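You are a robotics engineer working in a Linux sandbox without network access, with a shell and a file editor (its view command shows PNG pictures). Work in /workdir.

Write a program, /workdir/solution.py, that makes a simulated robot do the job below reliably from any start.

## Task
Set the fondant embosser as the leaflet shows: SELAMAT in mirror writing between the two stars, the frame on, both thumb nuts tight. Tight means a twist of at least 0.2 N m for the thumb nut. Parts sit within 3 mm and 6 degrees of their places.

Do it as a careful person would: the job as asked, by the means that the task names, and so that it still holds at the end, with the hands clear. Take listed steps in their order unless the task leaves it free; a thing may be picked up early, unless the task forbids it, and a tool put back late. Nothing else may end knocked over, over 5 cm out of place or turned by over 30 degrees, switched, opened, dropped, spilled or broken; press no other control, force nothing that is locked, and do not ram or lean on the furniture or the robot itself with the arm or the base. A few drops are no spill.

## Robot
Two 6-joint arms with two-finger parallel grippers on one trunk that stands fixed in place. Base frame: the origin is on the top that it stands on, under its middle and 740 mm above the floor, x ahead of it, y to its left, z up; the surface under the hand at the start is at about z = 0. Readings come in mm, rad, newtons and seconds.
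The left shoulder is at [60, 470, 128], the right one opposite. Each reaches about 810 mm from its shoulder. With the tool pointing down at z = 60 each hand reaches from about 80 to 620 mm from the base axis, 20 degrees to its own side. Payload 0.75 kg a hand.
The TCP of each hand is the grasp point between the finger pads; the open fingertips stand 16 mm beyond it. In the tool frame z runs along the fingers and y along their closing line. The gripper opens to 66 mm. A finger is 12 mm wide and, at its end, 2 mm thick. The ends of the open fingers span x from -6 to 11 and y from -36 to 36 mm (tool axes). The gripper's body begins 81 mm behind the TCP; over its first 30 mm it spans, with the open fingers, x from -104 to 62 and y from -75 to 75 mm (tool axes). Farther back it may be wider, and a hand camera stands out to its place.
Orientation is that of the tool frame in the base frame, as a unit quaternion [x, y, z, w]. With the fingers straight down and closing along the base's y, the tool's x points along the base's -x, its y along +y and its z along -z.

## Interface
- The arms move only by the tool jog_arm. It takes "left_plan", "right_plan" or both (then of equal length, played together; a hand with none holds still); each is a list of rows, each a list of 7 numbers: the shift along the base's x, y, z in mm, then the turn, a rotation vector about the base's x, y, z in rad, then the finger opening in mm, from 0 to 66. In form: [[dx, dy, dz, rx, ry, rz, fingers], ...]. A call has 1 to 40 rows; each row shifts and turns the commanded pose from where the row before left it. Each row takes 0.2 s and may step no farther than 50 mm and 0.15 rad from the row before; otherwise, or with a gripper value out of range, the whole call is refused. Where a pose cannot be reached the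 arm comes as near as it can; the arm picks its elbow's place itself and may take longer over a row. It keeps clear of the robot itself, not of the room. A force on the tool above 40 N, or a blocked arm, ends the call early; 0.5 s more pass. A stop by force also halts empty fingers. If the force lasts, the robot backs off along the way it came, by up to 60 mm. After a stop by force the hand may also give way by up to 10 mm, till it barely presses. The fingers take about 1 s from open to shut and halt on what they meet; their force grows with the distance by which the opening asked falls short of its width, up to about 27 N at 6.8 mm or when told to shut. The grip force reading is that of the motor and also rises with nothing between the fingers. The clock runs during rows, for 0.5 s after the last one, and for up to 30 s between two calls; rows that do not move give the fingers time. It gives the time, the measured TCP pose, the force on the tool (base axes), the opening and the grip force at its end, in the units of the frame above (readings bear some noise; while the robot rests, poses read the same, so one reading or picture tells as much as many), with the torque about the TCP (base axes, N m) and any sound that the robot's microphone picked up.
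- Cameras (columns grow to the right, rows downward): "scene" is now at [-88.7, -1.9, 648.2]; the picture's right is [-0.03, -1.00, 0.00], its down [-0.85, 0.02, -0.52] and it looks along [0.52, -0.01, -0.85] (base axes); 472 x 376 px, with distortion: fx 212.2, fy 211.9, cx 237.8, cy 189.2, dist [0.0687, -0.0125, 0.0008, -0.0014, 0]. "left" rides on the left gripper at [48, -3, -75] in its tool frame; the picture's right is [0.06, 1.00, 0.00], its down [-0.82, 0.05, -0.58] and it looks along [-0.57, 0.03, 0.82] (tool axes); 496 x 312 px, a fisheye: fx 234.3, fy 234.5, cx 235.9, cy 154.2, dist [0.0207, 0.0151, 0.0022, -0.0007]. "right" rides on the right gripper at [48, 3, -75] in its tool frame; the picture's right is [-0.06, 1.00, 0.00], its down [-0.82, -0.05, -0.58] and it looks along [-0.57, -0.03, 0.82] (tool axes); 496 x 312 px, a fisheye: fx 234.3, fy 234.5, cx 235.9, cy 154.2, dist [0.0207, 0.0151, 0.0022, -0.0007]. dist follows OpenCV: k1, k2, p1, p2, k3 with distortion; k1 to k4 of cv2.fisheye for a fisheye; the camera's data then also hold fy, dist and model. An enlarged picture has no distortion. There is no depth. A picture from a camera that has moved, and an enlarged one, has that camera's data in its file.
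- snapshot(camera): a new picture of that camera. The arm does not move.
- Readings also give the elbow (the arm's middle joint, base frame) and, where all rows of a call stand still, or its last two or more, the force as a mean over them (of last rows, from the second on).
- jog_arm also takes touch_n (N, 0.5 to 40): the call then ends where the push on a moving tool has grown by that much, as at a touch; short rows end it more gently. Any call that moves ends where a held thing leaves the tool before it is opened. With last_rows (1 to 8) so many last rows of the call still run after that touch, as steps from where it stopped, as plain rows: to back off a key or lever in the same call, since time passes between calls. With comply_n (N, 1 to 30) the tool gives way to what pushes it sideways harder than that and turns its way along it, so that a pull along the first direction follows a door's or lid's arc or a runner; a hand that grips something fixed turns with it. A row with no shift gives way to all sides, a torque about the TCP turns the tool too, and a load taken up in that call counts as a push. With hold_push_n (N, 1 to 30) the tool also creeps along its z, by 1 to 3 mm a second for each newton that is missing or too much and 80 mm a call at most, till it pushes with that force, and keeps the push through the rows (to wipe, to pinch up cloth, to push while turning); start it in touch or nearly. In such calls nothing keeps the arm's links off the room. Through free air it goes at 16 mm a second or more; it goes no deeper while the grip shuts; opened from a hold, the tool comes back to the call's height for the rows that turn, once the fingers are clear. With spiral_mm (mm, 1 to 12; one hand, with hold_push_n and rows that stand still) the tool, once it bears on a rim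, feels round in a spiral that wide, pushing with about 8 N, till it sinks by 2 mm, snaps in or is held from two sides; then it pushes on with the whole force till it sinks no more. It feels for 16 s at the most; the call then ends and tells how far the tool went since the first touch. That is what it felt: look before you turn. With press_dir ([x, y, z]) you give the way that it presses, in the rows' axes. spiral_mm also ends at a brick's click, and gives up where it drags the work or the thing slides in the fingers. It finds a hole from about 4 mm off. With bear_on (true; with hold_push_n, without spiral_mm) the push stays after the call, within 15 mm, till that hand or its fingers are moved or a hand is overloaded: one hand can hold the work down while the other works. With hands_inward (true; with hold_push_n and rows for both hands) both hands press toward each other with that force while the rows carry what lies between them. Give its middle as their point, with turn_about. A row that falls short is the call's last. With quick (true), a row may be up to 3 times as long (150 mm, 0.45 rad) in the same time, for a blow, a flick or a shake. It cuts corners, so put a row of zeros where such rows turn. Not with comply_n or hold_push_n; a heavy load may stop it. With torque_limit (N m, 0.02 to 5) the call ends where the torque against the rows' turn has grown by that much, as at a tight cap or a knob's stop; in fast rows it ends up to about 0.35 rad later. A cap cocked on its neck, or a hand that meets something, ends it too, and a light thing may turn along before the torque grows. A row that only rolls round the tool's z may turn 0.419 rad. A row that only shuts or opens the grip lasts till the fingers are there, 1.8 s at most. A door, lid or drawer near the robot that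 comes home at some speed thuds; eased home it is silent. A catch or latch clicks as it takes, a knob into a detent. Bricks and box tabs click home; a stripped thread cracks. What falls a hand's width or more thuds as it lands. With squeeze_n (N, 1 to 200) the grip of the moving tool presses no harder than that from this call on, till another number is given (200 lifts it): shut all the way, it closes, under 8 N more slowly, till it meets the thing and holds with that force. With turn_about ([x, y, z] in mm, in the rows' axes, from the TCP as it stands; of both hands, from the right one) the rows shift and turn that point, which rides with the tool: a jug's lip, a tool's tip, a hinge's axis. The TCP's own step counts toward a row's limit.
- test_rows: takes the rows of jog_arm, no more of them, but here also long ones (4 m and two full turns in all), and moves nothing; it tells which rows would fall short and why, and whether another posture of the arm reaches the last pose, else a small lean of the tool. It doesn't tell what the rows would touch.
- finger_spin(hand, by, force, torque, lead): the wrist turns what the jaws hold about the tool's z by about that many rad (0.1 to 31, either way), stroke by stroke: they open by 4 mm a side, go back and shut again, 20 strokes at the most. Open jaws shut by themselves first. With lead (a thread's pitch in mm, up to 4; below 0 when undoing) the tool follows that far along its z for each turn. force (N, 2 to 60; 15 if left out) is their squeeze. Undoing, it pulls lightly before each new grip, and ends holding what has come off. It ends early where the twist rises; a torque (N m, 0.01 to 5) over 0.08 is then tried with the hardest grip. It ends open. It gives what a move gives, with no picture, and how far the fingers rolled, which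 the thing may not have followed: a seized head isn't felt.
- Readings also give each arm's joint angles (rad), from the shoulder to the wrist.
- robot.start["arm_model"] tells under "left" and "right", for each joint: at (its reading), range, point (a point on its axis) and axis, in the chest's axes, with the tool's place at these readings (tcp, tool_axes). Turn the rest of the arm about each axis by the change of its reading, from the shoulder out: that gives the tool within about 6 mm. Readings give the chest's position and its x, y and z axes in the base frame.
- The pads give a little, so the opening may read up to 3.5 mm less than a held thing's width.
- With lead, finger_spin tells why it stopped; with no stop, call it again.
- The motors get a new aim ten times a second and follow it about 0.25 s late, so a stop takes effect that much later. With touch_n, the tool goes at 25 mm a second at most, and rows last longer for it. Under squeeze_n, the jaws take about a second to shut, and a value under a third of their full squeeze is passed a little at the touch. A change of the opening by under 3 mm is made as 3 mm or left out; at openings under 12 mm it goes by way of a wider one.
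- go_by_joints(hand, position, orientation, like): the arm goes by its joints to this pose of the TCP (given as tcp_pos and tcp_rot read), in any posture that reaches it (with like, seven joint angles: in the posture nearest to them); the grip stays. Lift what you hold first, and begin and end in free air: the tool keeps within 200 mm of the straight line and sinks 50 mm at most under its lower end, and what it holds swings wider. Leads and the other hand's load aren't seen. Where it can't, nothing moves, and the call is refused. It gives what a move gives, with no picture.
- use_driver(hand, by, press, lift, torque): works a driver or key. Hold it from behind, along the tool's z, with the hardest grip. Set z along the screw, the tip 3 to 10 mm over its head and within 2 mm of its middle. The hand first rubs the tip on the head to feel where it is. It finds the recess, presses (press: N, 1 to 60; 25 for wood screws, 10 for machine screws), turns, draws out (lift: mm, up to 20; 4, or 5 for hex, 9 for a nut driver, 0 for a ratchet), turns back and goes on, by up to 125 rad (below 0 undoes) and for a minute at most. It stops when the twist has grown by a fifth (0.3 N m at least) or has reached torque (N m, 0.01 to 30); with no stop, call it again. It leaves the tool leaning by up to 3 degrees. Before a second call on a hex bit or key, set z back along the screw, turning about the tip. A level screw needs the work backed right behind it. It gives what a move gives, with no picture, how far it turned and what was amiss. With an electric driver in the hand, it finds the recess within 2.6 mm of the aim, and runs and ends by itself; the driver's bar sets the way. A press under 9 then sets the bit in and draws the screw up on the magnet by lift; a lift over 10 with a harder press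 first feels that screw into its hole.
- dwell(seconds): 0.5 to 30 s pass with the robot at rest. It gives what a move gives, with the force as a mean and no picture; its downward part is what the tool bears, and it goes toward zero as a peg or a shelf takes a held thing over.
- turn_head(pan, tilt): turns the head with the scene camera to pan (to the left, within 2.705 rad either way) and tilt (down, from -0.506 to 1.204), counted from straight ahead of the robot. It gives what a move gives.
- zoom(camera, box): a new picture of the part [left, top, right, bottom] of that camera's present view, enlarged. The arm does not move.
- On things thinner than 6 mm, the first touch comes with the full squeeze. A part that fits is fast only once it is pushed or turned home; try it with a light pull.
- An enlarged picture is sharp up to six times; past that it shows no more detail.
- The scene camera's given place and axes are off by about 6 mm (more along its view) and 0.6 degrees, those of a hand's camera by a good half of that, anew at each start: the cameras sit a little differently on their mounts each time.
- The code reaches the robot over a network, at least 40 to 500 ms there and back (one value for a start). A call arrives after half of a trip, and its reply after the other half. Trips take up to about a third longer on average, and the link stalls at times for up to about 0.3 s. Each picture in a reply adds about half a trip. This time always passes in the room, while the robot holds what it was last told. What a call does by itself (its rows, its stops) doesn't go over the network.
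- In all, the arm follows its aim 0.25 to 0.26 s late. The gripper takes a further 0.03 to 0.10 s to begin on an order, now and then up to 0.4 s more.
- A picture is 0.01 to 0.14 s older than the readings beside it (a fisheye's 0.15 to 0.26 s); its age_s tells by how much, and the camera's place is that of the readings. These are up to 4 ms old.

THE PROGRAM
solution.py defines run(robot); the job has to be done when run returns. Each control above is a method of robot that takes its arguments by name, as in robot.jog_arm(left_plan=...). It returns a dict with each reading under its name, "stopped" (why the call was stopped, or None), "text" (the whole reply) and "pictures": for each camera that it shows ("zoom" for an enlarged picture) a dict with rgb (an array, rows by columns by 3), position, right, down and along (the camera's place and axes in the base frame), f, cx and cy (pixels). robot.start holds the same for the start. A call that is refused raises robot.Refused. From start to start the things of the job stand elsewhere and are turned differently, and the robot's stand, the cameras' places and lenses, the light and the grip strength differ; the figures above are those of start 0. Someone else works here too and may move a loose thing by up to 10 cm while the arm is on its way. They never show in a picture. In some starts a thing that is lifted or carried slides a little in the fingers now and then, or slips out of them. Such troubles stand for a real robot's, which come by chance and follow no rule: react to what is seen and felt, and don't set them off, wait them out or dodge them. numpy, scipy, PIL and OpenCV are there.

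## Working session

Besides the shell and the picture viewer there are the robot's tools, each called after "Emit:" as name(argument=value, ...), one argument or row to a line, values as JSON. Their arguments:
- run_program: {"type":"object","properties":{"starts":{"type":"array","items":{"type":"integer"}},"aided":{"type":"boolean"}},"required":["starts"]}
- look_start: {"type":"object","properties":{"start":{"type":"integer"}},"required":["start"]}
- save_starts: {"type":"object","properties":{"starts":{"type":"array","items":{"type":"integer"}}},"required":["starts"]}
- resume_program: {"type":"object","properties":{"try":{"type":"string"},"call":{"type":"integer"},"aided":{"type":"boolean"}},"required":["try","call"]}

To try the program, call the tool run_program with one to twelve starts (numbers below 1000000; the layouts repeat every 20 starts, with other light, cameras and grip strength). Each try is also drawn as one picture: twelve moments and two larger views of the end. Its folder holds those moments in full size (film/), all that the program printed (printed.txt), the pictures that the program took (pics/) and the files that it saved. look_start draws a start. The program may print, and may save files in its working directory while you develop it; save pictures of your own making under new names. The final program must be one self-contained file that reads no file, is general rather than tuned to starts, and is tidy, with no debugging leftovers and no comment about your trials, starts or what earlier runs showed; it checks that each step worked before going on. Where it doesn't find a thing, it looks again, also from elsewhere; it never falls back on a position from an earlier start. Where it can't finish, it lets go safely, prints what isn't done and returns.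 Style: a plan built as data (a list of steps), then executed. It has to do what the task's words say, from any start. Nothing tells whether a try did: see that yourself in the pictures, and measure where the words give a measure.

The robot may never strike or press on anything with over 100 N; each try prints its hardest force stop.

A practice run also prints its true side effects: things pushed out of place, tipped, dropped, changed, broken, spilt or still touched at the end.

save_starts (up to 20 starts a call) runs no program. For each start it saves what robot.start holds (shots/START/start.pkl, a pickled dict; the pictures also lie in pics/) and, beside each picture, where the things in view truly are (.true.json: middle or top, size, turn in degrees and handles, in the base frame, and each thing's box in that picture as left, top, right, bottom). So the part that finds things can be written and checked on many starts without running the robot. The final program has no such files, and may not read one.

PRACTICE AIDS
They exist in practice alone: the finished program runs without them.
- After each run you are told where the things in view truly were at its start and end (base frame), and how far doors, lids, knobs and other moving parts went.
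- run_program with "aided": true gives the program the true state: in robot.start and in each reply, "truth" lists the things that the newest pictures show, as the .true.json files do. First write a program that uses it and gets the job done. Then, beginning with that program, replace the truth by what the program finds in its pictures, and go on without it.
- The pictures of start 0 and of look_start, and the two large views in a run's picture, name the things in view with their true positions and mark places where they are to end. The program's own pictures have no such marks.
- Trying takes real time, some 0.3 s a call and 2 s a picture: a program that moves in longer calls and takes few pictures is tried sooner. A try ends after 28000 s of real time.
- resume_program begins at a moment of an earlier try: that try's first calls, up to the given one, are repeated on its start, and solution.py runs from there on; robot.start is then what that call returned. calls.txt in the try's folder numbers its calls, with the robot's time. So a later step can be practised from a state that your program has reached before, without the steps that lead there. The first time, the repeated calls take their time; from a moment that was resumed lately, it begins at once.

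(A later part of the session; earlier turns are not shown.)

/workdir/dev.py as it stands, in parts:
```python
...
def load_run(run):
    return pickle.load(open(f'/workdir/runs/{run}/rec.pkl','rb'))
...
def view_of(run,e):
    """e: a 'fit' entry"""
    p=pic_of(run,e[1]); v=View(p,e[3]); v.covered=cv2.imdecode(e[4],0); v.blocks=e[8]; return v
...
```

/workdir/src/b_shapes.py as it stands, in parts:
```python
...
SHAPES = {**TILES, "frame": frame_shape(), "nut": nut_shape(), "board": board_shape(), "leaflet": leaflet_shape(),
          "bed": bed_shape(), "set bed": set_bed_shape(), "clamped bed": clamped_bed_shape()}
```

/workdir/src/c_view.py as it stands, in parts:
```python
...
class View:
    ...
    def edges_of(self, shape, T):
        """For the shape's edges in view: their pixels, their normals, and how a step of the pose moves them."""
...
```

View /workdir/tmp/a.png

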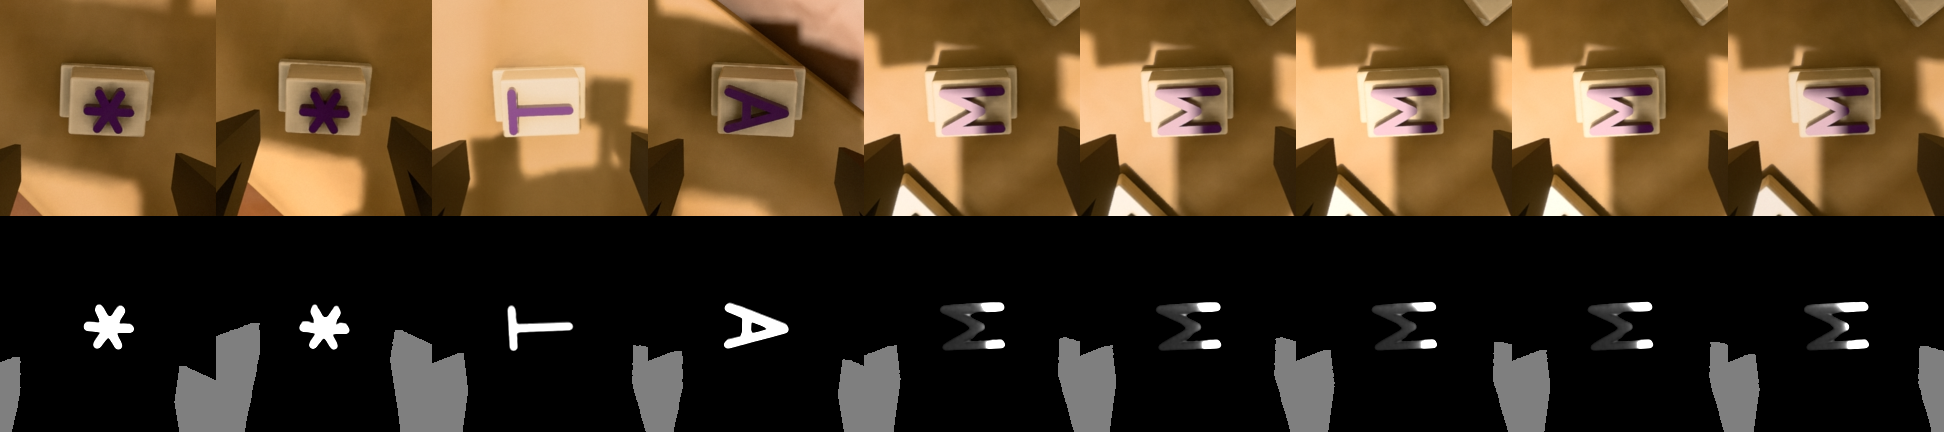

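```bash
cd /workdir && f=runs/032_start5/notes.txt; awk '/STEP seat the left thumb/{c=1} c' $f | grep -v 'peak\|found\|  seat \|  roll\|CALL' | cut -c1-130 | head -100
```

```text
STEP seat the left thumb nut 315 567.0
leg nut right False [ 431.58 -248.36   13.74] tilt 0.41 [220.   0.  14.] lean 0.0 27
  see nut 318 0.72 [-1.57 -0.5   2.54  0.32 -0.03  0.12]
  see nut 320 0.74 [-0.1  -0.41  0.03  0.12 -0.21 -0.01]
  settle 1 0.57 [ 0.28  0.63  2.05  0.6  -0.7  -0.14]
  settle 1 0.55 [-0.2   0.65 -0.11  0.1   0.14 -0.09]
  width 25.9
  see nut 327 0.78 [ 0.57  0.66 -0.94  0.31 -0.79  0.  ]
  settle 0 0.92 [-0.04  1.42 -3.    0.42  0.18 -0.37]
  see nut 332 0.74 [-0.66 -0.55  0.53  0.11 -0.21 -0.02]
STEP seat the left thumb nut 332 607.4
leg nut left True [219.26  -1.98  14.53] tilt 0.23 [309.51  99.03  39.  ] lean 0.0 27
  see nut 335 0.7 [ 0.63  1.43  1.08 -0.1   0.18  0.02]
  see nut 337 0.72 [ 0.12 -0.16  0.   -0.07  0.15 -0.  ]
  settle 2 1.12 [ 0.18 -1.53  1.43 -0.91 -0.29  0.04]
  settle 2 0.9 [-0.19  1.14  0.11  0.12 -0.    0.04]
  width 25.9
  see nut 347 0.75 [-0.99 -0.46 -1.03 -0.15  1.1  -0.  ]
  bed 347 0.62 [-0.09 -0.89  0.45  0.03 -0.39 -0.18]
  OFF [ 0.84 -2.13 30.55 -0.01  0.32 -0.21] 30.65
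  see nut 349 0.76 [-0.27 -0.22 -0.17  0.1   0.1   0.01]
  bed 349 0.61 [-0.06 -3.3   0.12 -0.28 -0.38 -0.22]
  OFF [ 1.03 -4.4  21.41 -0.59 -0.   -0.66] 21.63
  settle 5 2.36 [ 0.11 -0.59 -3.39 -0.76 -0.29 -0.67]
  see nut 357 0.78 [ 0.22  0.03  0.13 -0.23 -0.03  0.02]
  bed 357 0.6 [-0.36 -0.18  0.13  0.19 -0.33 -0.12]
  OFF [ 0.91 -0.84 15.96  0.97  0.18  0.09] 16.26
  settle 5 1.42 [-0.47  0.54 -3.56 -0.76 -0.05 -0.48]
  see nut 366 0.78 [ 0.36  0.1   0.02 -0.06 -0.04  0.01]
  bed 366 0.59 [-0.44 -0.44  0.05  0.17 -0.23 -0.02]
  OFF [ 0.76 -0.8  15.96  0.99  0.17  0.78] 16.27
  settle 5 1.6 [-0.6   0.35 -2.96 -0.88 -0.09 -0.8 ]
  see nut 375 0.78 [-0.06 -0.14 -0.16  0.03  0.11  0.  ]
  bed 375 0.6 [-0.23 -0.23  0.15  0.13 -0.21  0.18]
  OFF [-0.17 -0.44 15.77  1.12  0.52  1.01] 16.08
  settle 5 2.06 [ 0.9  -0.65 -5.67 -0.91 -0.38 -0.61]
  see nut 384 0.78 [-0.28 -0.06  0.31 -0.05  0.12  0.01]
  bed 384 0.56 [-0.26 -0.04  0.11  0.18 -0.24  0.03]
  OFF [-1.12  1.75 16.04  1.59  0.79  0.62] 16.49
  settle 5 1.55 [-0.24  0.35 -4.66 -0.69 -0.19 -1.01]
  see nut 393 0.77 [ 0.02  0.16 -0.07 -0.03  0.06  0.  ]
  bed 393 0.59 [-0.36  3.43  0.25  0.59 -0.19  0.04]
  OFF [-0.22  4.36 16.07  1.6   0.65  1.45] 16.57
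  settle 3 0.93 [-0.35  0.73 -4.16  0.01 -0.28 -0.17]
  see nut 399 0.77 [ 0.   -0.12  0.05 -0.2  -0.11  0.02]
  bed 399 0.62 [-0.42 -3.84  0.11 -0.29 -0.51  0.07]
  OFF [-0.98 -3.8  11.46 -0.12  0.49 -0.19] 11.61
  see nut 401 0.76 [ 0.48 -0.23 -5.05 -0.12  0.11  0.07]
  bed 401 0.61 [-0.71 -0.15  0.03  0.13 -0.48  0.05]
  SEATED [-1.48  0.26  6.39  0.08  0.61  0.  ]
STEP seat the left thumb nut 401 718.0
leg nut left True [308.02  99.29  45.39] tilt 0.61 [308.79 103.48  39.  ] lean 0.0 27
  see nut 404 0.71 [ 0.22 -0.14 -0.09 -0.2   0.06  0.02]
  see nut 406 0.71 [ 0.4   0.3   0.19 -0.2   0.2   0.  ]
  settle 1 0.58 [ 0.01  0.35  1.24 -0.74  0.    0.18]
  settle 1 0.69 [-0.86  0.06  0.13 -0.1  -0.11  0.2 ]
  width 25.9
  see nut 413 0.78 [-0.33 -0.5  -1.12  0.09 -0.84  0.01]
  bed 413 0.73 [ 3.   -0.96 -0.28  0.01 -0.43 -0.65]
  OFF [ 4.78 -1.76 29.87 -0.27 -1.54 -0.56] 30.43
  see nut 415 0.79 [-0.42 -0.16 -0.18 -0.05 -0.08  0.  ]
  bed 415 0.71 [ 0.09 -0.22  0.02  0.24 -0.19 -0.15]
  OFF [ 0.76 -1.59 22.61 -0.02 -0.06 -0.16] 22.62
  settle 5 1.09 [-0.74  0.58 -4.3  -0.16  0.06  1.27]
  see nut 423 0.79 [0.44 0.25 0.14 0.12 0.12 0.01]
  bed 423 0.69 [-0.18 -0.24 -0.06  0.19 -0.17 -0.  ]
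  OFF [ 0.39  0.01 15.83  0.57  0.61 -1.83] 16.08
  settle 5 1.55 [-0.43  0.91 -5.35  0.17 -0.53  1.56]
  see nut 432 0.79 [ 0.13 -0.05  0.03 -0.1   0.16  0.01]
  bed 432 0.68 [-0.49 -0.3   0.18  0.2  -0.15 -0.03]
  OFF [-0.06 -0.81 15.77  0.25  0.98 -1.67] 16.1
  settle 5 2.36 [-0.65  0.84 -4.48  0.25 -0.75  0.88]
  see nut 441 0.79 [-0.15 -0.42 -0.17 -0.14  0.05  0.  ]
  bed 441 0.69 [-0.14 -0.06 -0.06  0.23 -0.14 -0.  ]
  OFF [ 0.19  0.71 15.66  0.27  1.09 -0.89] 16.04
  settle 5 1.42 [ 0.16  0.33 -4.66 -0.28 -0.05  0.68]
  see nut 450 0.79 [-0.24  0.19 -0.01  0.09  0.04  0.01]
  bed 450 0.7 [-0.1  -0.33  0.17  0.22 -0.21  0.03]
  OFF [ 0.02 -0.27 15.76  0.68  0.24 -0.62] 15.96
  settle 5 1.71 [ 0.35 -0.08 -2.77 -0.59 -0.19  0.63]
  see nut 459 0.78 [-0.    0.01 -0.11 -0.08  0.13  0.01]
  bed 459 0.71 [-0.2  -0.23  0.13  0.21 -0.18  0.  ]
  OFF [ 0.93  0.2  15.83  0.72  0.15 -0.66] 16.05
  settle 2 0.99 [-0.26  0.74 -4.24 -0.16 -0.09  0.9 ]
  see nut 464 0.78 [ 0.19 -0.06  0.49 -0.04  0.04  0.  ]
  bed 464 0.71 [-0.31 -0.2   0.1   0.2  -0.19 -0.  ]
  OFF [-0.01  0.06 15.98  0.62  0.48 -0.89] 16.19
  settle 5 1.33 [-0.79  1.02 -4.6  -0.01 -0.04  0.31]
  see nut 473 0.78 [ 0.02 -0.06 -0.08 -0.17  0.02  0.  ]
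  bed 473 0.7 [-0.26 -0.2   0.17  0.19 -0.21  0.  ]
  OFF [-0.2   0.27 16.06  0.6   0.42 -0.94] 16.25
  settle 5 1.22 [ 0.12  0.23 -3.57 -0.16 -0.27  0.22]
  see nut 482 0.78 [-0.1  -0.03 -0.34 -0.15  0.12  0.  ]
  bed 482 0.7 [-0.08 -0.31  0.22  0.22 -0.19  0.01]
  OFF [ 0.41 -0.98 15.79  0.14  0.43 -0.46] 15.94
  settle 3 0.87 [-0.47  0.94 -5.4   0.22 -0.08  0.83]
  see nut 488 0.78 [-0.05  0.2   0.45  0.05  0.1   0.  ]
  bed 488 0.7 [-0.21 -0.28  0.02  0.19 -0.21  0.01]
  OFF [-0.21  0.81 16.04  0.49  0.46 -0.78] 16.23
  settle 4 0.77 [-0.22  0.58 -4.45  0.16 -0.19  0.3 ]
```

```bash
cd /workdir/tmp && cat > s4.py <<'E'
from common import *
run=sys.argv[1]; ns=list(map(int,sys.argv[2:]))
R=load_run(run); ims=[]
for n in ns:
    F=[e for e in R if e[0]=='fit' and e[1]==n]
    v=view_of(run,F[-1]); k=1.5
    im=cv2.resize(v.rgb[...,::-1],None,fx=k,fy=k,interpolation=cv2.INTER_CUBIC)
    for e,col in zip(F,[(0,255,0),(0,0,255),(255,0,0)]):
        if e[2] in SHAPES:
            for u in view_of(run,e).edges_of(SHAPES[e[2]],e[7][0])[0]: cv2.circle(im,(int(round(((u[0]+.5)*k-.5)*16)),int(round(((u[1]+.5)*k-.5)*16))),20,col,-1,cv2.LINE_AA,4)
    cv2.putText(im,str(n)+' '+' '.join('%s %.2f'%(e[2],e[7][1]) for e in F),(5,20),0,0.6,(255,255,0),2); ims.append(cv2.resize(im,(744,744)))
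while len(ims)%2: ims.append(0*ims[0])
cv2.imwrite('a.png',np.vstack([np.hstack(ims[k:k+2]) for k in range(0,len(ims),2)]))
E
python3 s4.py 032_start5 349 375 415 464
```

```text
(no output)
```

View /workdir/tmp/a.png

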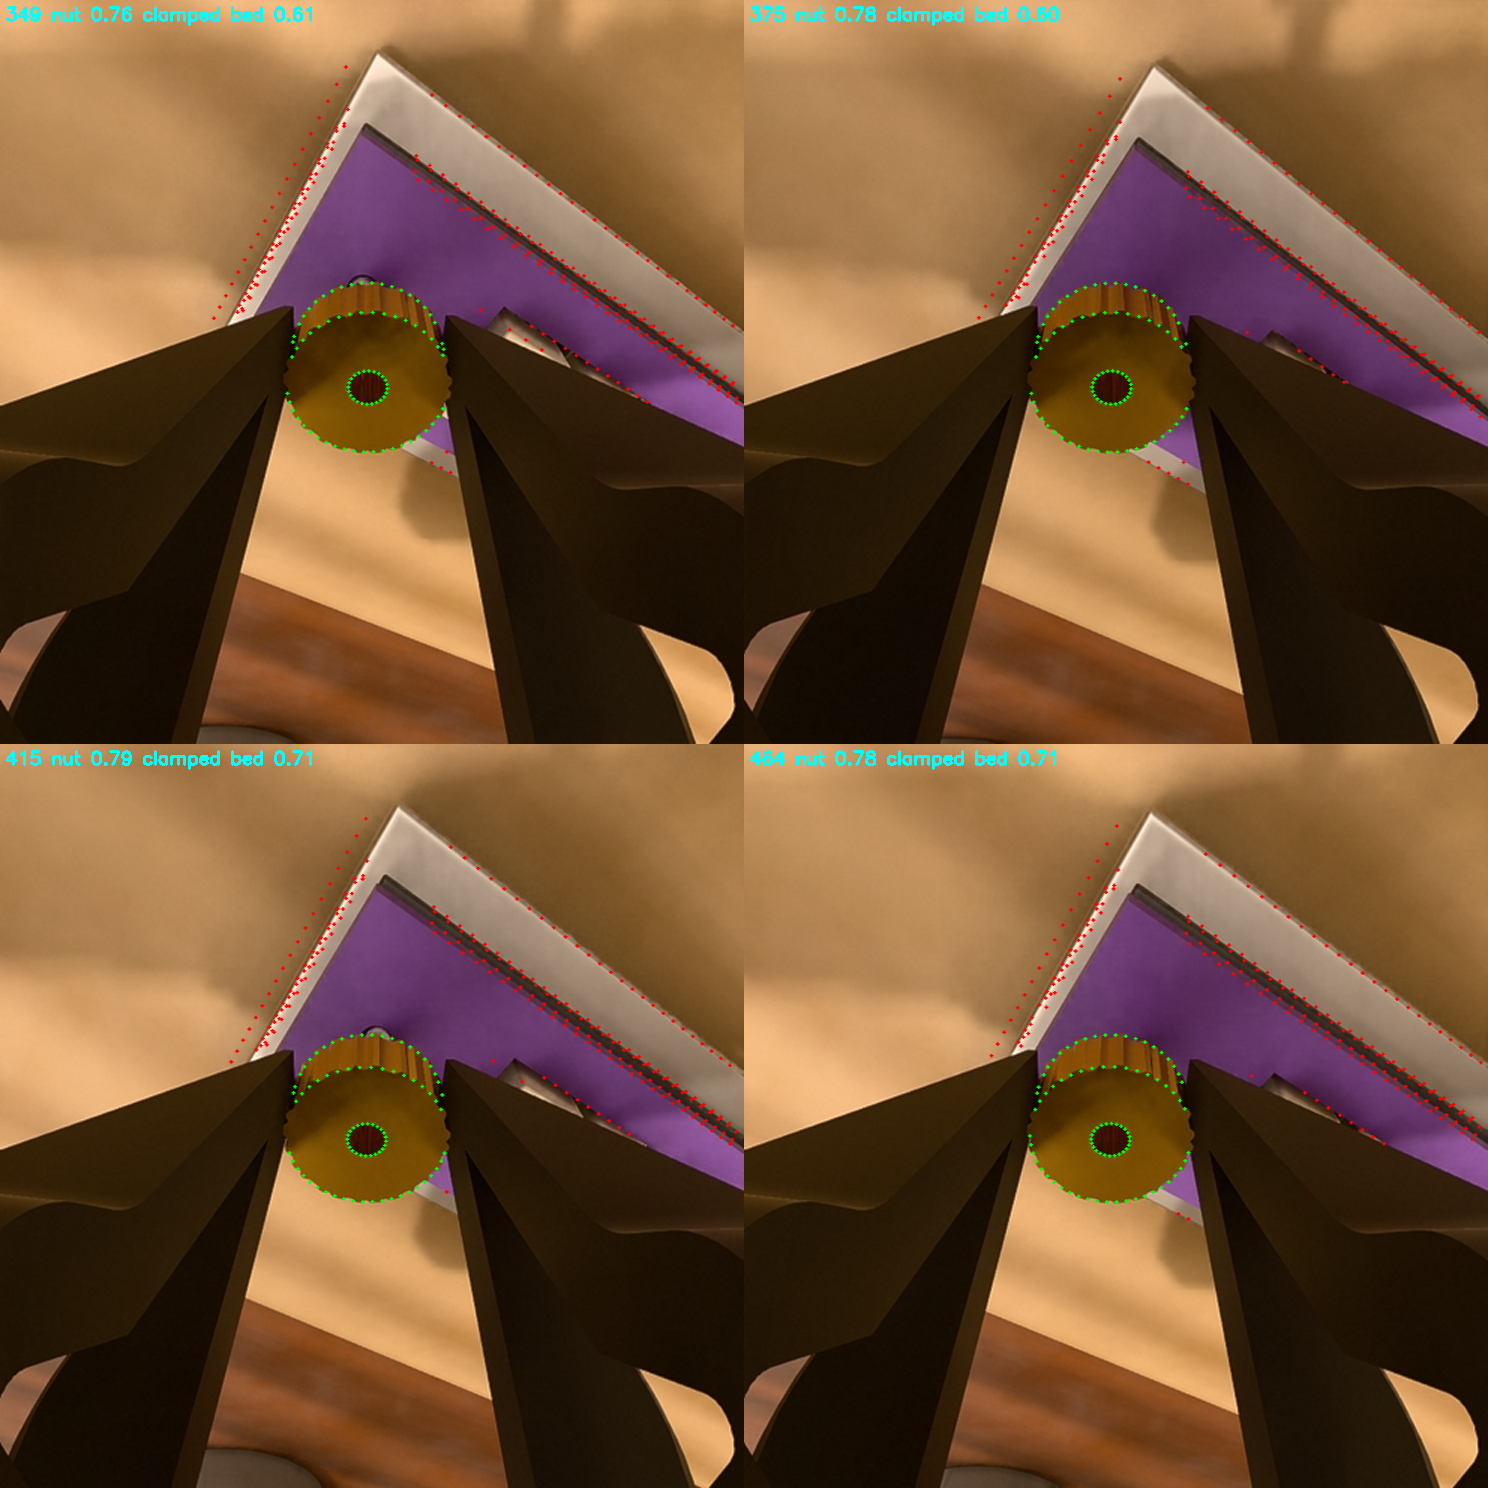

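```bash
cd /workdir && f=runs/032_start5/notes.txt; awk '/STEP tighten the left/{c=1} c' $f | grep -v 'peak\|found\|  seat \|  roll\|CALL\|settle\|see nut\|free_h\|survey\|^frame' | cut -c1-100 | sed -n '1,75p'
```

```text
STEP tighten the left thumb nut 555 944.3
  bed 558 0.65 [ 0.09  0.13  0.16 -0.18  0.01 -0.14]
  NUT 6.18 0 [ 0.77  1.81 -3.56 -0.64 -1.5  -0.  ]
  bed 568 0.64 [-0.52  0.49  0.53 -0.2   0.12 -1.04]
  NUT 5.42 0 [ 0.56  1.   -4.06  0.37 -0.21 -0.  ]
  bed 577 0.7 [ 0.32  0.58  0.38 -0.06  0.14 -0.71]
  NUT 4.93 0 [ 0.38 -0.28  0.06 -0.09 -0.67 -0.  ]
  bed 584 0.7 [ 0.55 -0.22  0.27 -0.06  0.27  0.15]
  NUT 4.02 0 [ 0.33  0.38 -1.03 -0.09 -0.47 -0.  ]
  bed 591 0.69 [-0.19 -0.23  0.01 -0.17  0.08 -0.91]
  NUT 3.37 0 [ 0.36  0.29 -2.4  -0.04 -0.48 -0.  ]
  bed 599 0.7 [ 0.11  0.51  0.27 -0.31  0.26 -0.01]
  NUT 2.14 0 [ 0.08  0.39 -1.26 -0.02 -0.68 -0.  ]
  bed 610 0.66 [ 0.24 -0.18 -0.01  0.04 -0.12  0.03]
  NUT 1.22 0 [-1.05  1.92 -2.24  0.25 -0.38 -0.  ]
  bed 619 0.69 [ 0.4  -0.03  0.09 -0.25  0.17 -0.22]
  NUT 0.18 0 [ 0.5   0.71 -0.02 -0.3  -0.84 -0.  ]
STOPPED 627 jog_arm stopped in row 3 (left hand): the torque grew by the amount asked; the commanded
  bed 633 0.63 [1.37 0.75 0.21 0.01 0.81 1.59]
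  NUT 0.54 0.36 [-0.71 -1.46 -0.3  -0.06 -1.36 -0.  ]
STEP seat the right thumb nut 633 1081.0
leg nut right True [ 432.14 -313.72   13.65] tilt 0.31 [ 316.14 -177.45   39.  ] lean 0.0 27
  width 25.9
  bed 651 0.43 [-3.83 -0.51 -1.07 -0.05  0.46  0.67]
TROUBLE the bed is not where it was
bed 0.75 [307.32 -38.03  13.86   0.06  -0.14   1.2 ]
STEP seat the right thumb nut 667 1129.5
leg nut right True [ 401.46 -298.32   13.88] tilt 0.38 [ 310.22 -176.4    39.  ] lean 0.0 27
  width 25.9
  bed 681 0.69 [ 0.49  0.3   0.16 -0.38  0.29  0.02]
  OFF [ 1.88 -0.19 25.97 -0.24  1.55  0.21] 26.38
  bed 689 0.74 [ 0.26  0.69 -0.34 -0.33  0.31 -0.03]
  OFF [-0.51 -0.92  9.55 -0.38  0.71  0.21] 9.81
  bed 691 0.75 [ 0.36  0.29  0.14 -0.35  0.22  0.02]
  SEATED [-0.33 -0.12  6.32 -1.    0.68  0.  ]
STEP tighten the right thumb nut 691 1170.7
  bed 694 0.38 [ 2.27  1.07 -1.23 -0.25 -0.47 -0.74]
TROUBLE the bed is not where it was
bed 0.76 [307.31 -38.03  13.87   0.05  -0.14   1.19]
STEP tighten the right thumb nut 708 1187.5
  bed 714 0.69 [ 0.16  0.8  -0.17 -0.28  0.   -0.24]
  NUT 6.23 0 [ -3.26  -3.05 -21.18   0.67   0.46  -0.  ]
  bed 727 0.46 [ 1.13 -0.6  -0.99 -0.31 -0.22 -0.78]
TROUBLE the bed is not where it was
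bed 0.76 [307.31 -38.01  13.89   0.05  -0.14   1.2 ]
STEP seat the frame 741 1239.0
  see frame 743 0.84 [ 3.28 -0.08 -4.3  -1.09  0.43 -0.79]
  see frame 744 0.84 [-0.02 -0.01 -0.02 -0.01  0.11 -0.01]
  bed 744 0.74 [ 0.09  0.76  0.44 -0.04  0.11  0.13]
STEP tighten the right thumb nut 744 1248.4
  bed 749 0.7 [-0.23  0.22 -0.26 -0.35  0.03 -0.15]
  NUT 5.42 0 [ -2.53  -2.84 -22.2    0.11   0.15  -0.  ]
  bed 762 0.4 [ 1.84  0.58 -1.48 -0.5  -0.3  -0.39]
TROUBLE the bed is not where it was
bed 0.76 [307.32 -38.    13.89   0.05  -0.14   1.2 ]
STEP tighten the right thumb nut 776 1292.6
  bed 782 0.7 [ 0.12  0.64 -0.16 -0.29  0.   -0.29]
  NUT 4.46 0 [ -3.18  -3.37 -22.47   0.38   0.69  -0.  ]
  bed 795 0.37 [ 1.96  0.36 -1.33 -0.21 -0.11 -0.55]
TROUBLE the bed is not where it was
bed 0.76 [307.34 -38.02  13.86   0.05  -0.14   1.19]
STEP tighten the right thumb nut 809 1344.7
  bed 815 0.7 [ 0.01  0.88 -0.13 -0.22  0.02 -0.32]
  NUT 3.78 0 [ -3.63  -5.04 -22.82   0.13   0.63  -0.  ]
  bed 826 0.36 [ 2.74 -0.46  0.4  -0.17 -0.14 -0.44]
TROUBLE the bed is not where it was
bed 0.76 [307.34 -37.98  13.88   0.05  -0.14   1.2 ]
STEP tighten the right thumb nut 840 1393.7
  bed 846 0.71 [ 0.08  0.64 -0.26 -0.23 -0.02 -0.01]
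  NUT 2.93 0 [ -2.17  -5.39 -25.18  -0.18   0.53  -0.  ]
  bed 859 0.36 [ 1.54  0.8  -0.51 -0.09 -0.2  -0.42]
TROUBLE the bed is not where it was
bed 0.76 [307.33 -37.96  13.91   0.05  -0.14   1.2 ]
STEP tighten the right thumb nut 873 1446.1
  bed 879 0.72 [-0.22  0.78 -0.23 -0.2   0.02  0.02]
```

```bash
cd /workdir; wc -l src/*.py; cat src/g_job.py
```

```text
  109 src/a_geom.py
  223 src/b_shapes.py
  233 src/c_view.py
  295 src/d_arm.py
  283 src/e_world.py
  219 src/f_survey.py
  338 src/g_job.py
   42 src/z_debug.py
 1742 total
# ---------------------------------------------------------------- the job

HANDS_FREE, FIRST_LOOK = ("free_hands", "both hands"), ("survey", "the parts")
PLAN = [
    HANDS_FREE,
    FIRST_LOOK,
    ("calibrate", "left"),
    ("calibrate", "right"),
    *[("seat", seat) for seat in TILE_SEATS],
    ("survey", "the row of tiles"),
    ("seat", FRAME_SEAT),
    *[(verb, seat) for seat in NUT_SEATS for verb in ("seat", "tighten")],
    ("survey", "the finished embosser"),
]
TRIES = 12
STROKE_END, TWIST_WANTED, TWIST_ENOUGH = 2.7, 0.34, 0.26
NUT_GRIP = pose(DOWN, (0, 0, 21))


def name_of(step):
    return f"{step[0]} {getattr(step[1], 'name', step[1])}"


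class Job:
    def __init__(self, robot):
        self.arms = {side: Arm(robot, side) for side in ("left", "right")}
        self.world = World()
        self.surveyor = Surveyor(robot, self.world)
        self.out, self.finished = list(self.arms.values()), set()
        self.load = self.grip = self.spare = None
        self.misses = 0

    def open_steps(self):
        """A part counts as seated only for as long as it is seen to be."""
        return [step for step in PLAN if (self.world.at_seat(step[1]) is None if step[0] == "seat"
                                          else name_of(step) not in self.finished)]

    def do(self, step):
        note("STEP", name_of(step), SPY[0].n, SPY[0].time)  # DBG
        try:
            getattr(self, step[0])(step[1])
            self.finished.add(name_of(step))
        except Trouble as trouble:
            print(f"{name_of(step)}: {trouble}")
            note("TROUBLE", trouble)  # DBG
            self.finished -= {name_of(HANDS_FREE), name_of(FIRST_LOOK)}

    # the steps of the plan

    def free_hands(self, _):
        """Sets down whatever is still held, and parks the arms."""
        for arm in self.out:
            if self.load is not None and arm.opening == 0 and arm.width > 12:
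                self.set_aside(arm)
        self.load = None
        self.park()

    def survey(self, _):
        self.park()
        self.surveyor.survey()

    def calibrate(self, side):
        """Shows the hand's camera its own fingertips, and the bed from three sides."""
        arm, way = self.arms[side], 1 if side == "left" else -1
        self.park(but=arm)
        arm.opening, found = 38.0, False
        for x, y, z, yaw in ((0, 120, 190, -way), (-60, 90, 140, 0), (0, 70, 110, way), (-20, 150, 120, -way)):
            arm.goto(self.world.bed @ flat(x, way * y, z, yaw * np.pi / 2) @ pose(DOWN))
            view = arm.look()
            if not found:
                found, view = arm.find_fingertips(view), None
            if found:
                self.see_bed(arm, view or arm.look())
        if not found:
            raise Trouble("the camera doesn't show the fingertips")

    def seat(self, seat):
        """Takes the part one leg nearer to its seat. A part that is in the way or can't be read is stood up first."""
        world = self.world
        thing, goal = world.next_part(seat), world.bed @ seat.pose
        if thing is None:
            return self.look_round(goal[:3, 3])
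        if thing.doubt is not SURE and world.over_bed(*thing.pose[:2, 3]):
            return self.inspect(thing)
        if world.clamped(thing):
            raise Trouble("the part is clamped out of its place")
        leg = first_leg(world, self.arms.values(), thing, goal if thing.kind == seat.kind else None)
        note("leg", thing.kind, leg.arm.side, leg.last, thing.pose[:3, 3], "tilt", np.degrees(tilt_of(thing.pose)), leg.end[:3, 3], "lean", np.degrees(np.arccos(-leg.grasp.pose[2, 2])), leg.grasp.width)  # DBG
        if not self.pick(leg.arm, thing, leg.grasp):
            return
        if not leg.last:
            return self.put_down(leg.arm, leg.end)
        self.insert(leg.arm, seat, inv(world.bed) @ leg.end)
        self.let_go(leg.arm)
        self.see_on_bed(leg.arm, thing, spread(1.5, 3, 0.02, 0.02))
        note("  SEATED", offset_from(goal, thing))  # DBG

    def tighten(self, seat):
        """Runs the nut down stroke by stroke, till the wrist feels it tight and the camera sees it on the frame."""
        nut = self.world.at_seat(seat)
        arm = self.nearest_arm(nut)
        self.park(but=arm)
        if norm(arm.tool[:3, 3] - nut.pose[:3, 3]) > 30:
            self.travel(arm, aloft(nut.pose @ NUT_GRIP), 39)
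            self.see(arm, nut, nut.doubt + arm.doubt(nut.pose[:3, 3]))
        twist = 0
        for _ in range(14):
            if twist < TWIST_ENOUGH:
                arm.relax()
                arm.roll(-STROKE_END)
            seen = self.see_on_bed(arm, nut, spread(2, 2, 0.01, 0.001))
            height = offset_from(self.world.bed @ seat.pose, nut)[2]
            tool = flat(*seen[:3, 3], yaw_of(arm.tool @ inv(NUT_GRIP))) @ NUT_GRIP
            note("  NUT", height, twist, step_between(arm.tool, tool))  # DBG
            if twist >= TWIST_ENOUGH:
                if height > 1.5:
                    raise Trouble("the nut jams above the frame")
                return
            if norm(arm.tool[:3, 3] - tool[:3, 3]) > 8:
                arm.goto(raised(tool, 2), stride=10)
            arm.settle(tool, np.eye(4), (0.8, 1.2, 0.025, 1), tries=5)
            arm.grip(0)
            arm.lower(1)
            if arm.roll(STROKE_END, 14 if height > 2 else 40, torque_limit=0.15):
                twist = arm.twist_home(TWIST_WANTED)
            arm.grip(39)
        raise Trouble("the nut doesn't get tight")

    # looking with a hand

    def look_round(self, near):
        """Seeks what is lacking with the hands' cameras, looking across the table, first near this place."""
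        stands = [(arm, np.array([x, np.sign(arm.pivots[0][1]) * 190, 170]), way)
                  for arm in self.arms.values() for x in (240, 400) for way in (-1, 1)]
        before = len(self.world.things)
        for arm, at, way in sorted(stands, key=lambda stand: norm(stand[1] + 130 * stand[2] * Y - near)):
            self.park(but=arm)
            self.travel(arm, flat(*at, way * np.pi / 2) @ pose(DOWN), 66)
            view = arm.look().behind([], arm.fingers())
            record("handview", SPY[0].n, view.camera, cv2.imencode(".png", view.covered)[1], self.world.board, self.world.bed, self.world.leaflet, [(t.kind, t.pose) for t in self.world.things], SPY[0].truth)  # DBG
            self.surveyor.take_in_wood(view)
            self.surveyor.search(view)
            if len(self.world.things) > before:
                return
        raise Trouble("the part is nowhere to be seen")

    def first_sight(self, arm, thing):
        """Makes sure of a thing from above it. If it is gone, the hands and the scene camera seek it by turns."""
        at, view = thing.pose[:3, 3], self.look_at(arm, thing)
        try:
            self.see(arm, thing, thing.doubt + arm.doubt(at), view)
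        except Trouble:
            self.world.things.remove(thing)
            self.misses += 1
            if self.misses % 2 == 0 or thing.kind == "frame":
                raise
            self.look_round(at)
            return False
        if thing.kind in TILES:
            reading = view.behind([], arm.fingers()).read_glyph(thing.pose)
            note("  read", reading.glyph, reading.clear)  # DBG
            if reading.clear and (reading.glyph != thing.kind or norm(offset_from(reading.pose, thing)[3:]) > 1):
                thing.kind, thing.pose = reading.glyph, reading.pose
                self.see(arm, thing, SURE, view)
        return True

    def inspect(self, thing):
        """Takes a close look at how a part lies on the bed."""
        arm, at = self.nearest_arm(thing), thing.pose[:3, 3]
        self.park(but=arm)
        inward = -np.sign(arm.pivots[0][1]) * np.pi / 2
        self.travel(arm, flat(*at[:2], CLEAR_HEIGHT + 5, yaw_of(self.world.bed) + inward) @ pose(DOWN), 50)
        if self.first_sight(arm, thing):
            self.see_on_bed(arm, thing, SURE)
            thing.doubt = SURE

    def see_bed(self, arm, view):
        """The bed's pose as this hand has it; the sight also mends what is known of the arm's fault."""
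        bed, (shape, parts) = self.world.bed, self.world.bed_now()
        view = view.behind(self.world.blocks(*parts), arm.fingers())
        fit = view.fit(shape, bed, arm.doubt(bed[:3, 3]), 2 if arm.sights else 10)
        note("  bed", SPY[0].n, fit.share, step_between(arm.tool, bed @ inv(fit.pose) @ arm.tool))  # DBG
        if fit.share < (0.5 if len(arm.sights) > 3 else 0.6):
            raise Trouble("the bed is not where it was")
        seen = inv(arm.tool) @ fit.pose
        arm.learn(fit, bed)
        if len(arm.sights) > 3:
            self.world.move_bed(arm.tool @ seen)
        return arm.tool @ seen

    def look_at(self, arm, thing):
        return arm.look(apply(thing.pose, corners(np.add(thing.shape.bounds, [[-20], [20]]))))

    def see(self, arm, thing, cov, view=None):
        """Mends the thing's pose from a picture of the hand's camera."""
        view = view or self.look_at(arm, thing)
        fit = view.behind(self.world.covers(thing), arm.fingers()).fit(thing.shape, thing.pose, cov)
        note("  see", thing.kind, SPY[0].n, fit.share, step_between(thing.pose, fit.pose))  # DBG
        if fit.share < 0.58:
            raise Trouble("the part is not where it was")
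        thing.pose = fit.pose

    def see_on_bed(self, arm, thing, cov):
        """Measures the thing against the bed, both in one picture, and gives its pose as this hand has it."""
        view = arm.look()
        self.see(arm, thing, cov, view)
        from_hand = inv(arm.tool) @ thing.pose
        bed = self.see_bed(arm, view)
        thing.pose = self.world.bed @ inv(bed) @ arm.tool @ from_hand
        return arm.tool @ from_hand

    def see_load(self, arm):
        """Measures how the load sits in the fingers, and gives the picture."""
        view = arm.look()
        self.load.pose = arm.tool @ self.grip
        self.see(arm, self.load, spread(2.5, 2.5, 0.07, 0.02), view)
        self.grip = inv(arm.tool) @ self.load.pose
        return view

    # moving

    def nearest_arm(self, thing):
        return min(self.arms.values(), key=lambda arm: norm(arm.pivots[0] - thing.pose[:3, 3]))

    def park(self, but=None):
        for arm in self.out:
            if arm is not but:
                self.travel(arm, flat(300, np.sign(arm.pivots[0][1]) * 390, 300) @ pose(DOWN), 66)
        self.out = [but] if but else []

    def travel(self, arm, end, opening=None):
        """Goes up, across and down to the pose. The fingers change only up there, and the hand turns only away from
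        the leaflet and the trunk."""
        if arm.tool[2, 3] < CLEAR_HEIGHT - 10:
            arm.goto(moved(arm.tool, 20 * way_out(arm.tool)), aloft(arm.tool))
        if opening is not None:
            arm.opening = float(opening)
        high = [arm.tool, end if end[2, 3] >= CLEAR_HEIGHT else aloft(end)]
        farthest = 340 if self.load is not None and self.load.kind == "frame" else 420
        inner = [moved(T, (np.clip(T[0, 3], 200, farthest) - T[0, 3],)) for T in high]
        stops = high[:1]
        for T in (*inner, high[1], end):
            if T is end or norm(step_between(stops[-1], T)) > 3 and arm.joints_for(T) is not None:
                stops.append(T)
        arm.goto(*stops[1:])

    def pick(self, arm, thing, grasp):
        """Looks at the thing from above and from close by, then grips it, unless it lies otherwise than planned."""
        self.park(but=arm)
        planned, kind, was_sure = thing.pose, thing.kind, thing.doubt is SURE
        self.travel(arm, aloft(planned @ grasp.pose), grasp.width + SPARE_OPENING)
        if not self.first_sight(arm, thing):
            return False
        thing.doubt, change = SURE, step_between(planned, thing.pose)
        if norm(change[3:]) > 0.15 or norm(change[:3]) > 7 and not was_sure or thing.kind != kind:
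            return False
        tool = thing.pose @ grasp.pose
        arm.goto(moved(tool, 26 * way_out(tool)), stride=25)
        self.see(arm, thing, SURE)
        tool = thing.pose @ grasp.pose
        arm.settle(moved(tool, 22 * way_out(tool)), np.eye(4), (1.2, 3, 0.025, 0.025), tries=3)
        arm.goto(moved(tool, 1.5 * way_out(tool)), stride=10)
        arm.settle(tool, np.eye(4), (1.3, 1.0, 0.02, 0.03), tries=4)
        self.spare = arm.opening
        arm.grip(0)
        note("  width", arm.width)  # DBG
        if not -4.5 < arm.width - grasp.width < 2:
            arm.grip(self.spare)
            raise Trouble("the fingers missed the part")
        self.load, self.grip = thing, inv(arm.tool) @ thing.pose
        self.grip[1, 3] = inv(grasp.pose)[1, 3]
        return True

    def let_go(self, arm):
        self.load.pose = arm.tool @ self.grip
        arm.grip(self.spare)
        self.load = None

    def put_down(self, arm, end):
        thing = self.load
        self.travel(arm, raised(end, 18) @ inv(self.grip))
        self.see_load(arm)
        arm.goto(raised(end, 4) @ inv(self.grip), stride=10)
        arm.settle(end, self.grip, (2.5, 1.5, 0.03, 0.06), above=3, tries=3)
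        arm.lower((arm.tool @ self.grip)[2, 3] - end[2, 3] + 2)
        self.let_go(arm)
        thing.pose = self.world.fallen(thing)
        arm.goto(moved(arm.tool, 20 * way_out(arm.tool)), aloft(arm.tool), stride=25)
        self.see(arm, thing, spread(3, 1.5, 0.01, 0.05))

    def set_aside(self, arm):
        """Lowers the load onto a free place, as it hangs, and lets go."""
        spot = self.world.free_spots(self.load, [arm])[-1]
        T = arm.tool @ self.grip
        T = moved(T, spot - (T[0, 3], T[1, 3], apply(T, corners(self.load.shape.bounds))[:, 2].min()))
        self.travel(arm, raised(T, 10) @ inv(self.grip))
        arm.lower(12)
        self.let_go(arm)

    def insert(self, arm, seat, place):
        """Lines the load up with its seat, both seen in one picture, and lowers it lightly till it is home."""
        foot = corners(self.load.shape.bounds)[::2]
        self.travel(arm, raised(self.world.bed @ place, seat.rim + seat.hover) @ inv(self.grip))
        for _ in range(14):
            goal = self.see_bed(arm, self.see_load(arm)) @ place
            held = arm.tool @ self.grip
            height, highest = held[2, 3] - goal[2, 3], apply(inv(goal) @ held, foot)[:, 2].max()
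            note("  OFF", step_between(goal, held), highest)  # DBG
            if height < seat.home:
                return
            if height > seat.rim + 10:
                arm.goto(raised(goal, seat.rim + 5) @ inv(self.grip), stride=10)
            elif highest > seat.rim - 0.5:
                if height < seat.rim + 2:
                    arm.lower(height - seat.rim - 4)
                arm.settle(raised(goal, seat.rim), self.grip, seat.slack, above=4, tries=6)
                arm.lower((arm.tool @ self.grip)[2, 3] - goal[2, 3] - seat.rim + 5)
            elif highest > max(14, height + 4):
                arm.goto(raised(goal, 19) @ inv(self.grip), stride=5, free=False)
            elif height > 12:
                arm.wiggle_to(raised(goal, 8) @ inv(self.grip))
            elif height > 5:
                arm.goto(raised(goal, -1) @ inv(self.grip), stride=5, free=False)
            else:
                arm.lower(height + 2)
        raise Trouble("the part doesn't go home")


def run(robot):
    job, tries = Job(robot), collections.Counter()
    while steps := job.open_steps():
        tries[name_of(steps[0])] += 1
        if tries[name_of(steps[0])] > (3 * TRIES if steps[0] in PLAN[:2] else TRIES) or SPY[0].n > MAXCALLS:
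            job.do(HANDS_FREE)
            print("Not done:", "; ".join(name_of(step) for step in job.open_steps()))
            return
        job.do(steps[0])
    print("The embosser is set.")
```

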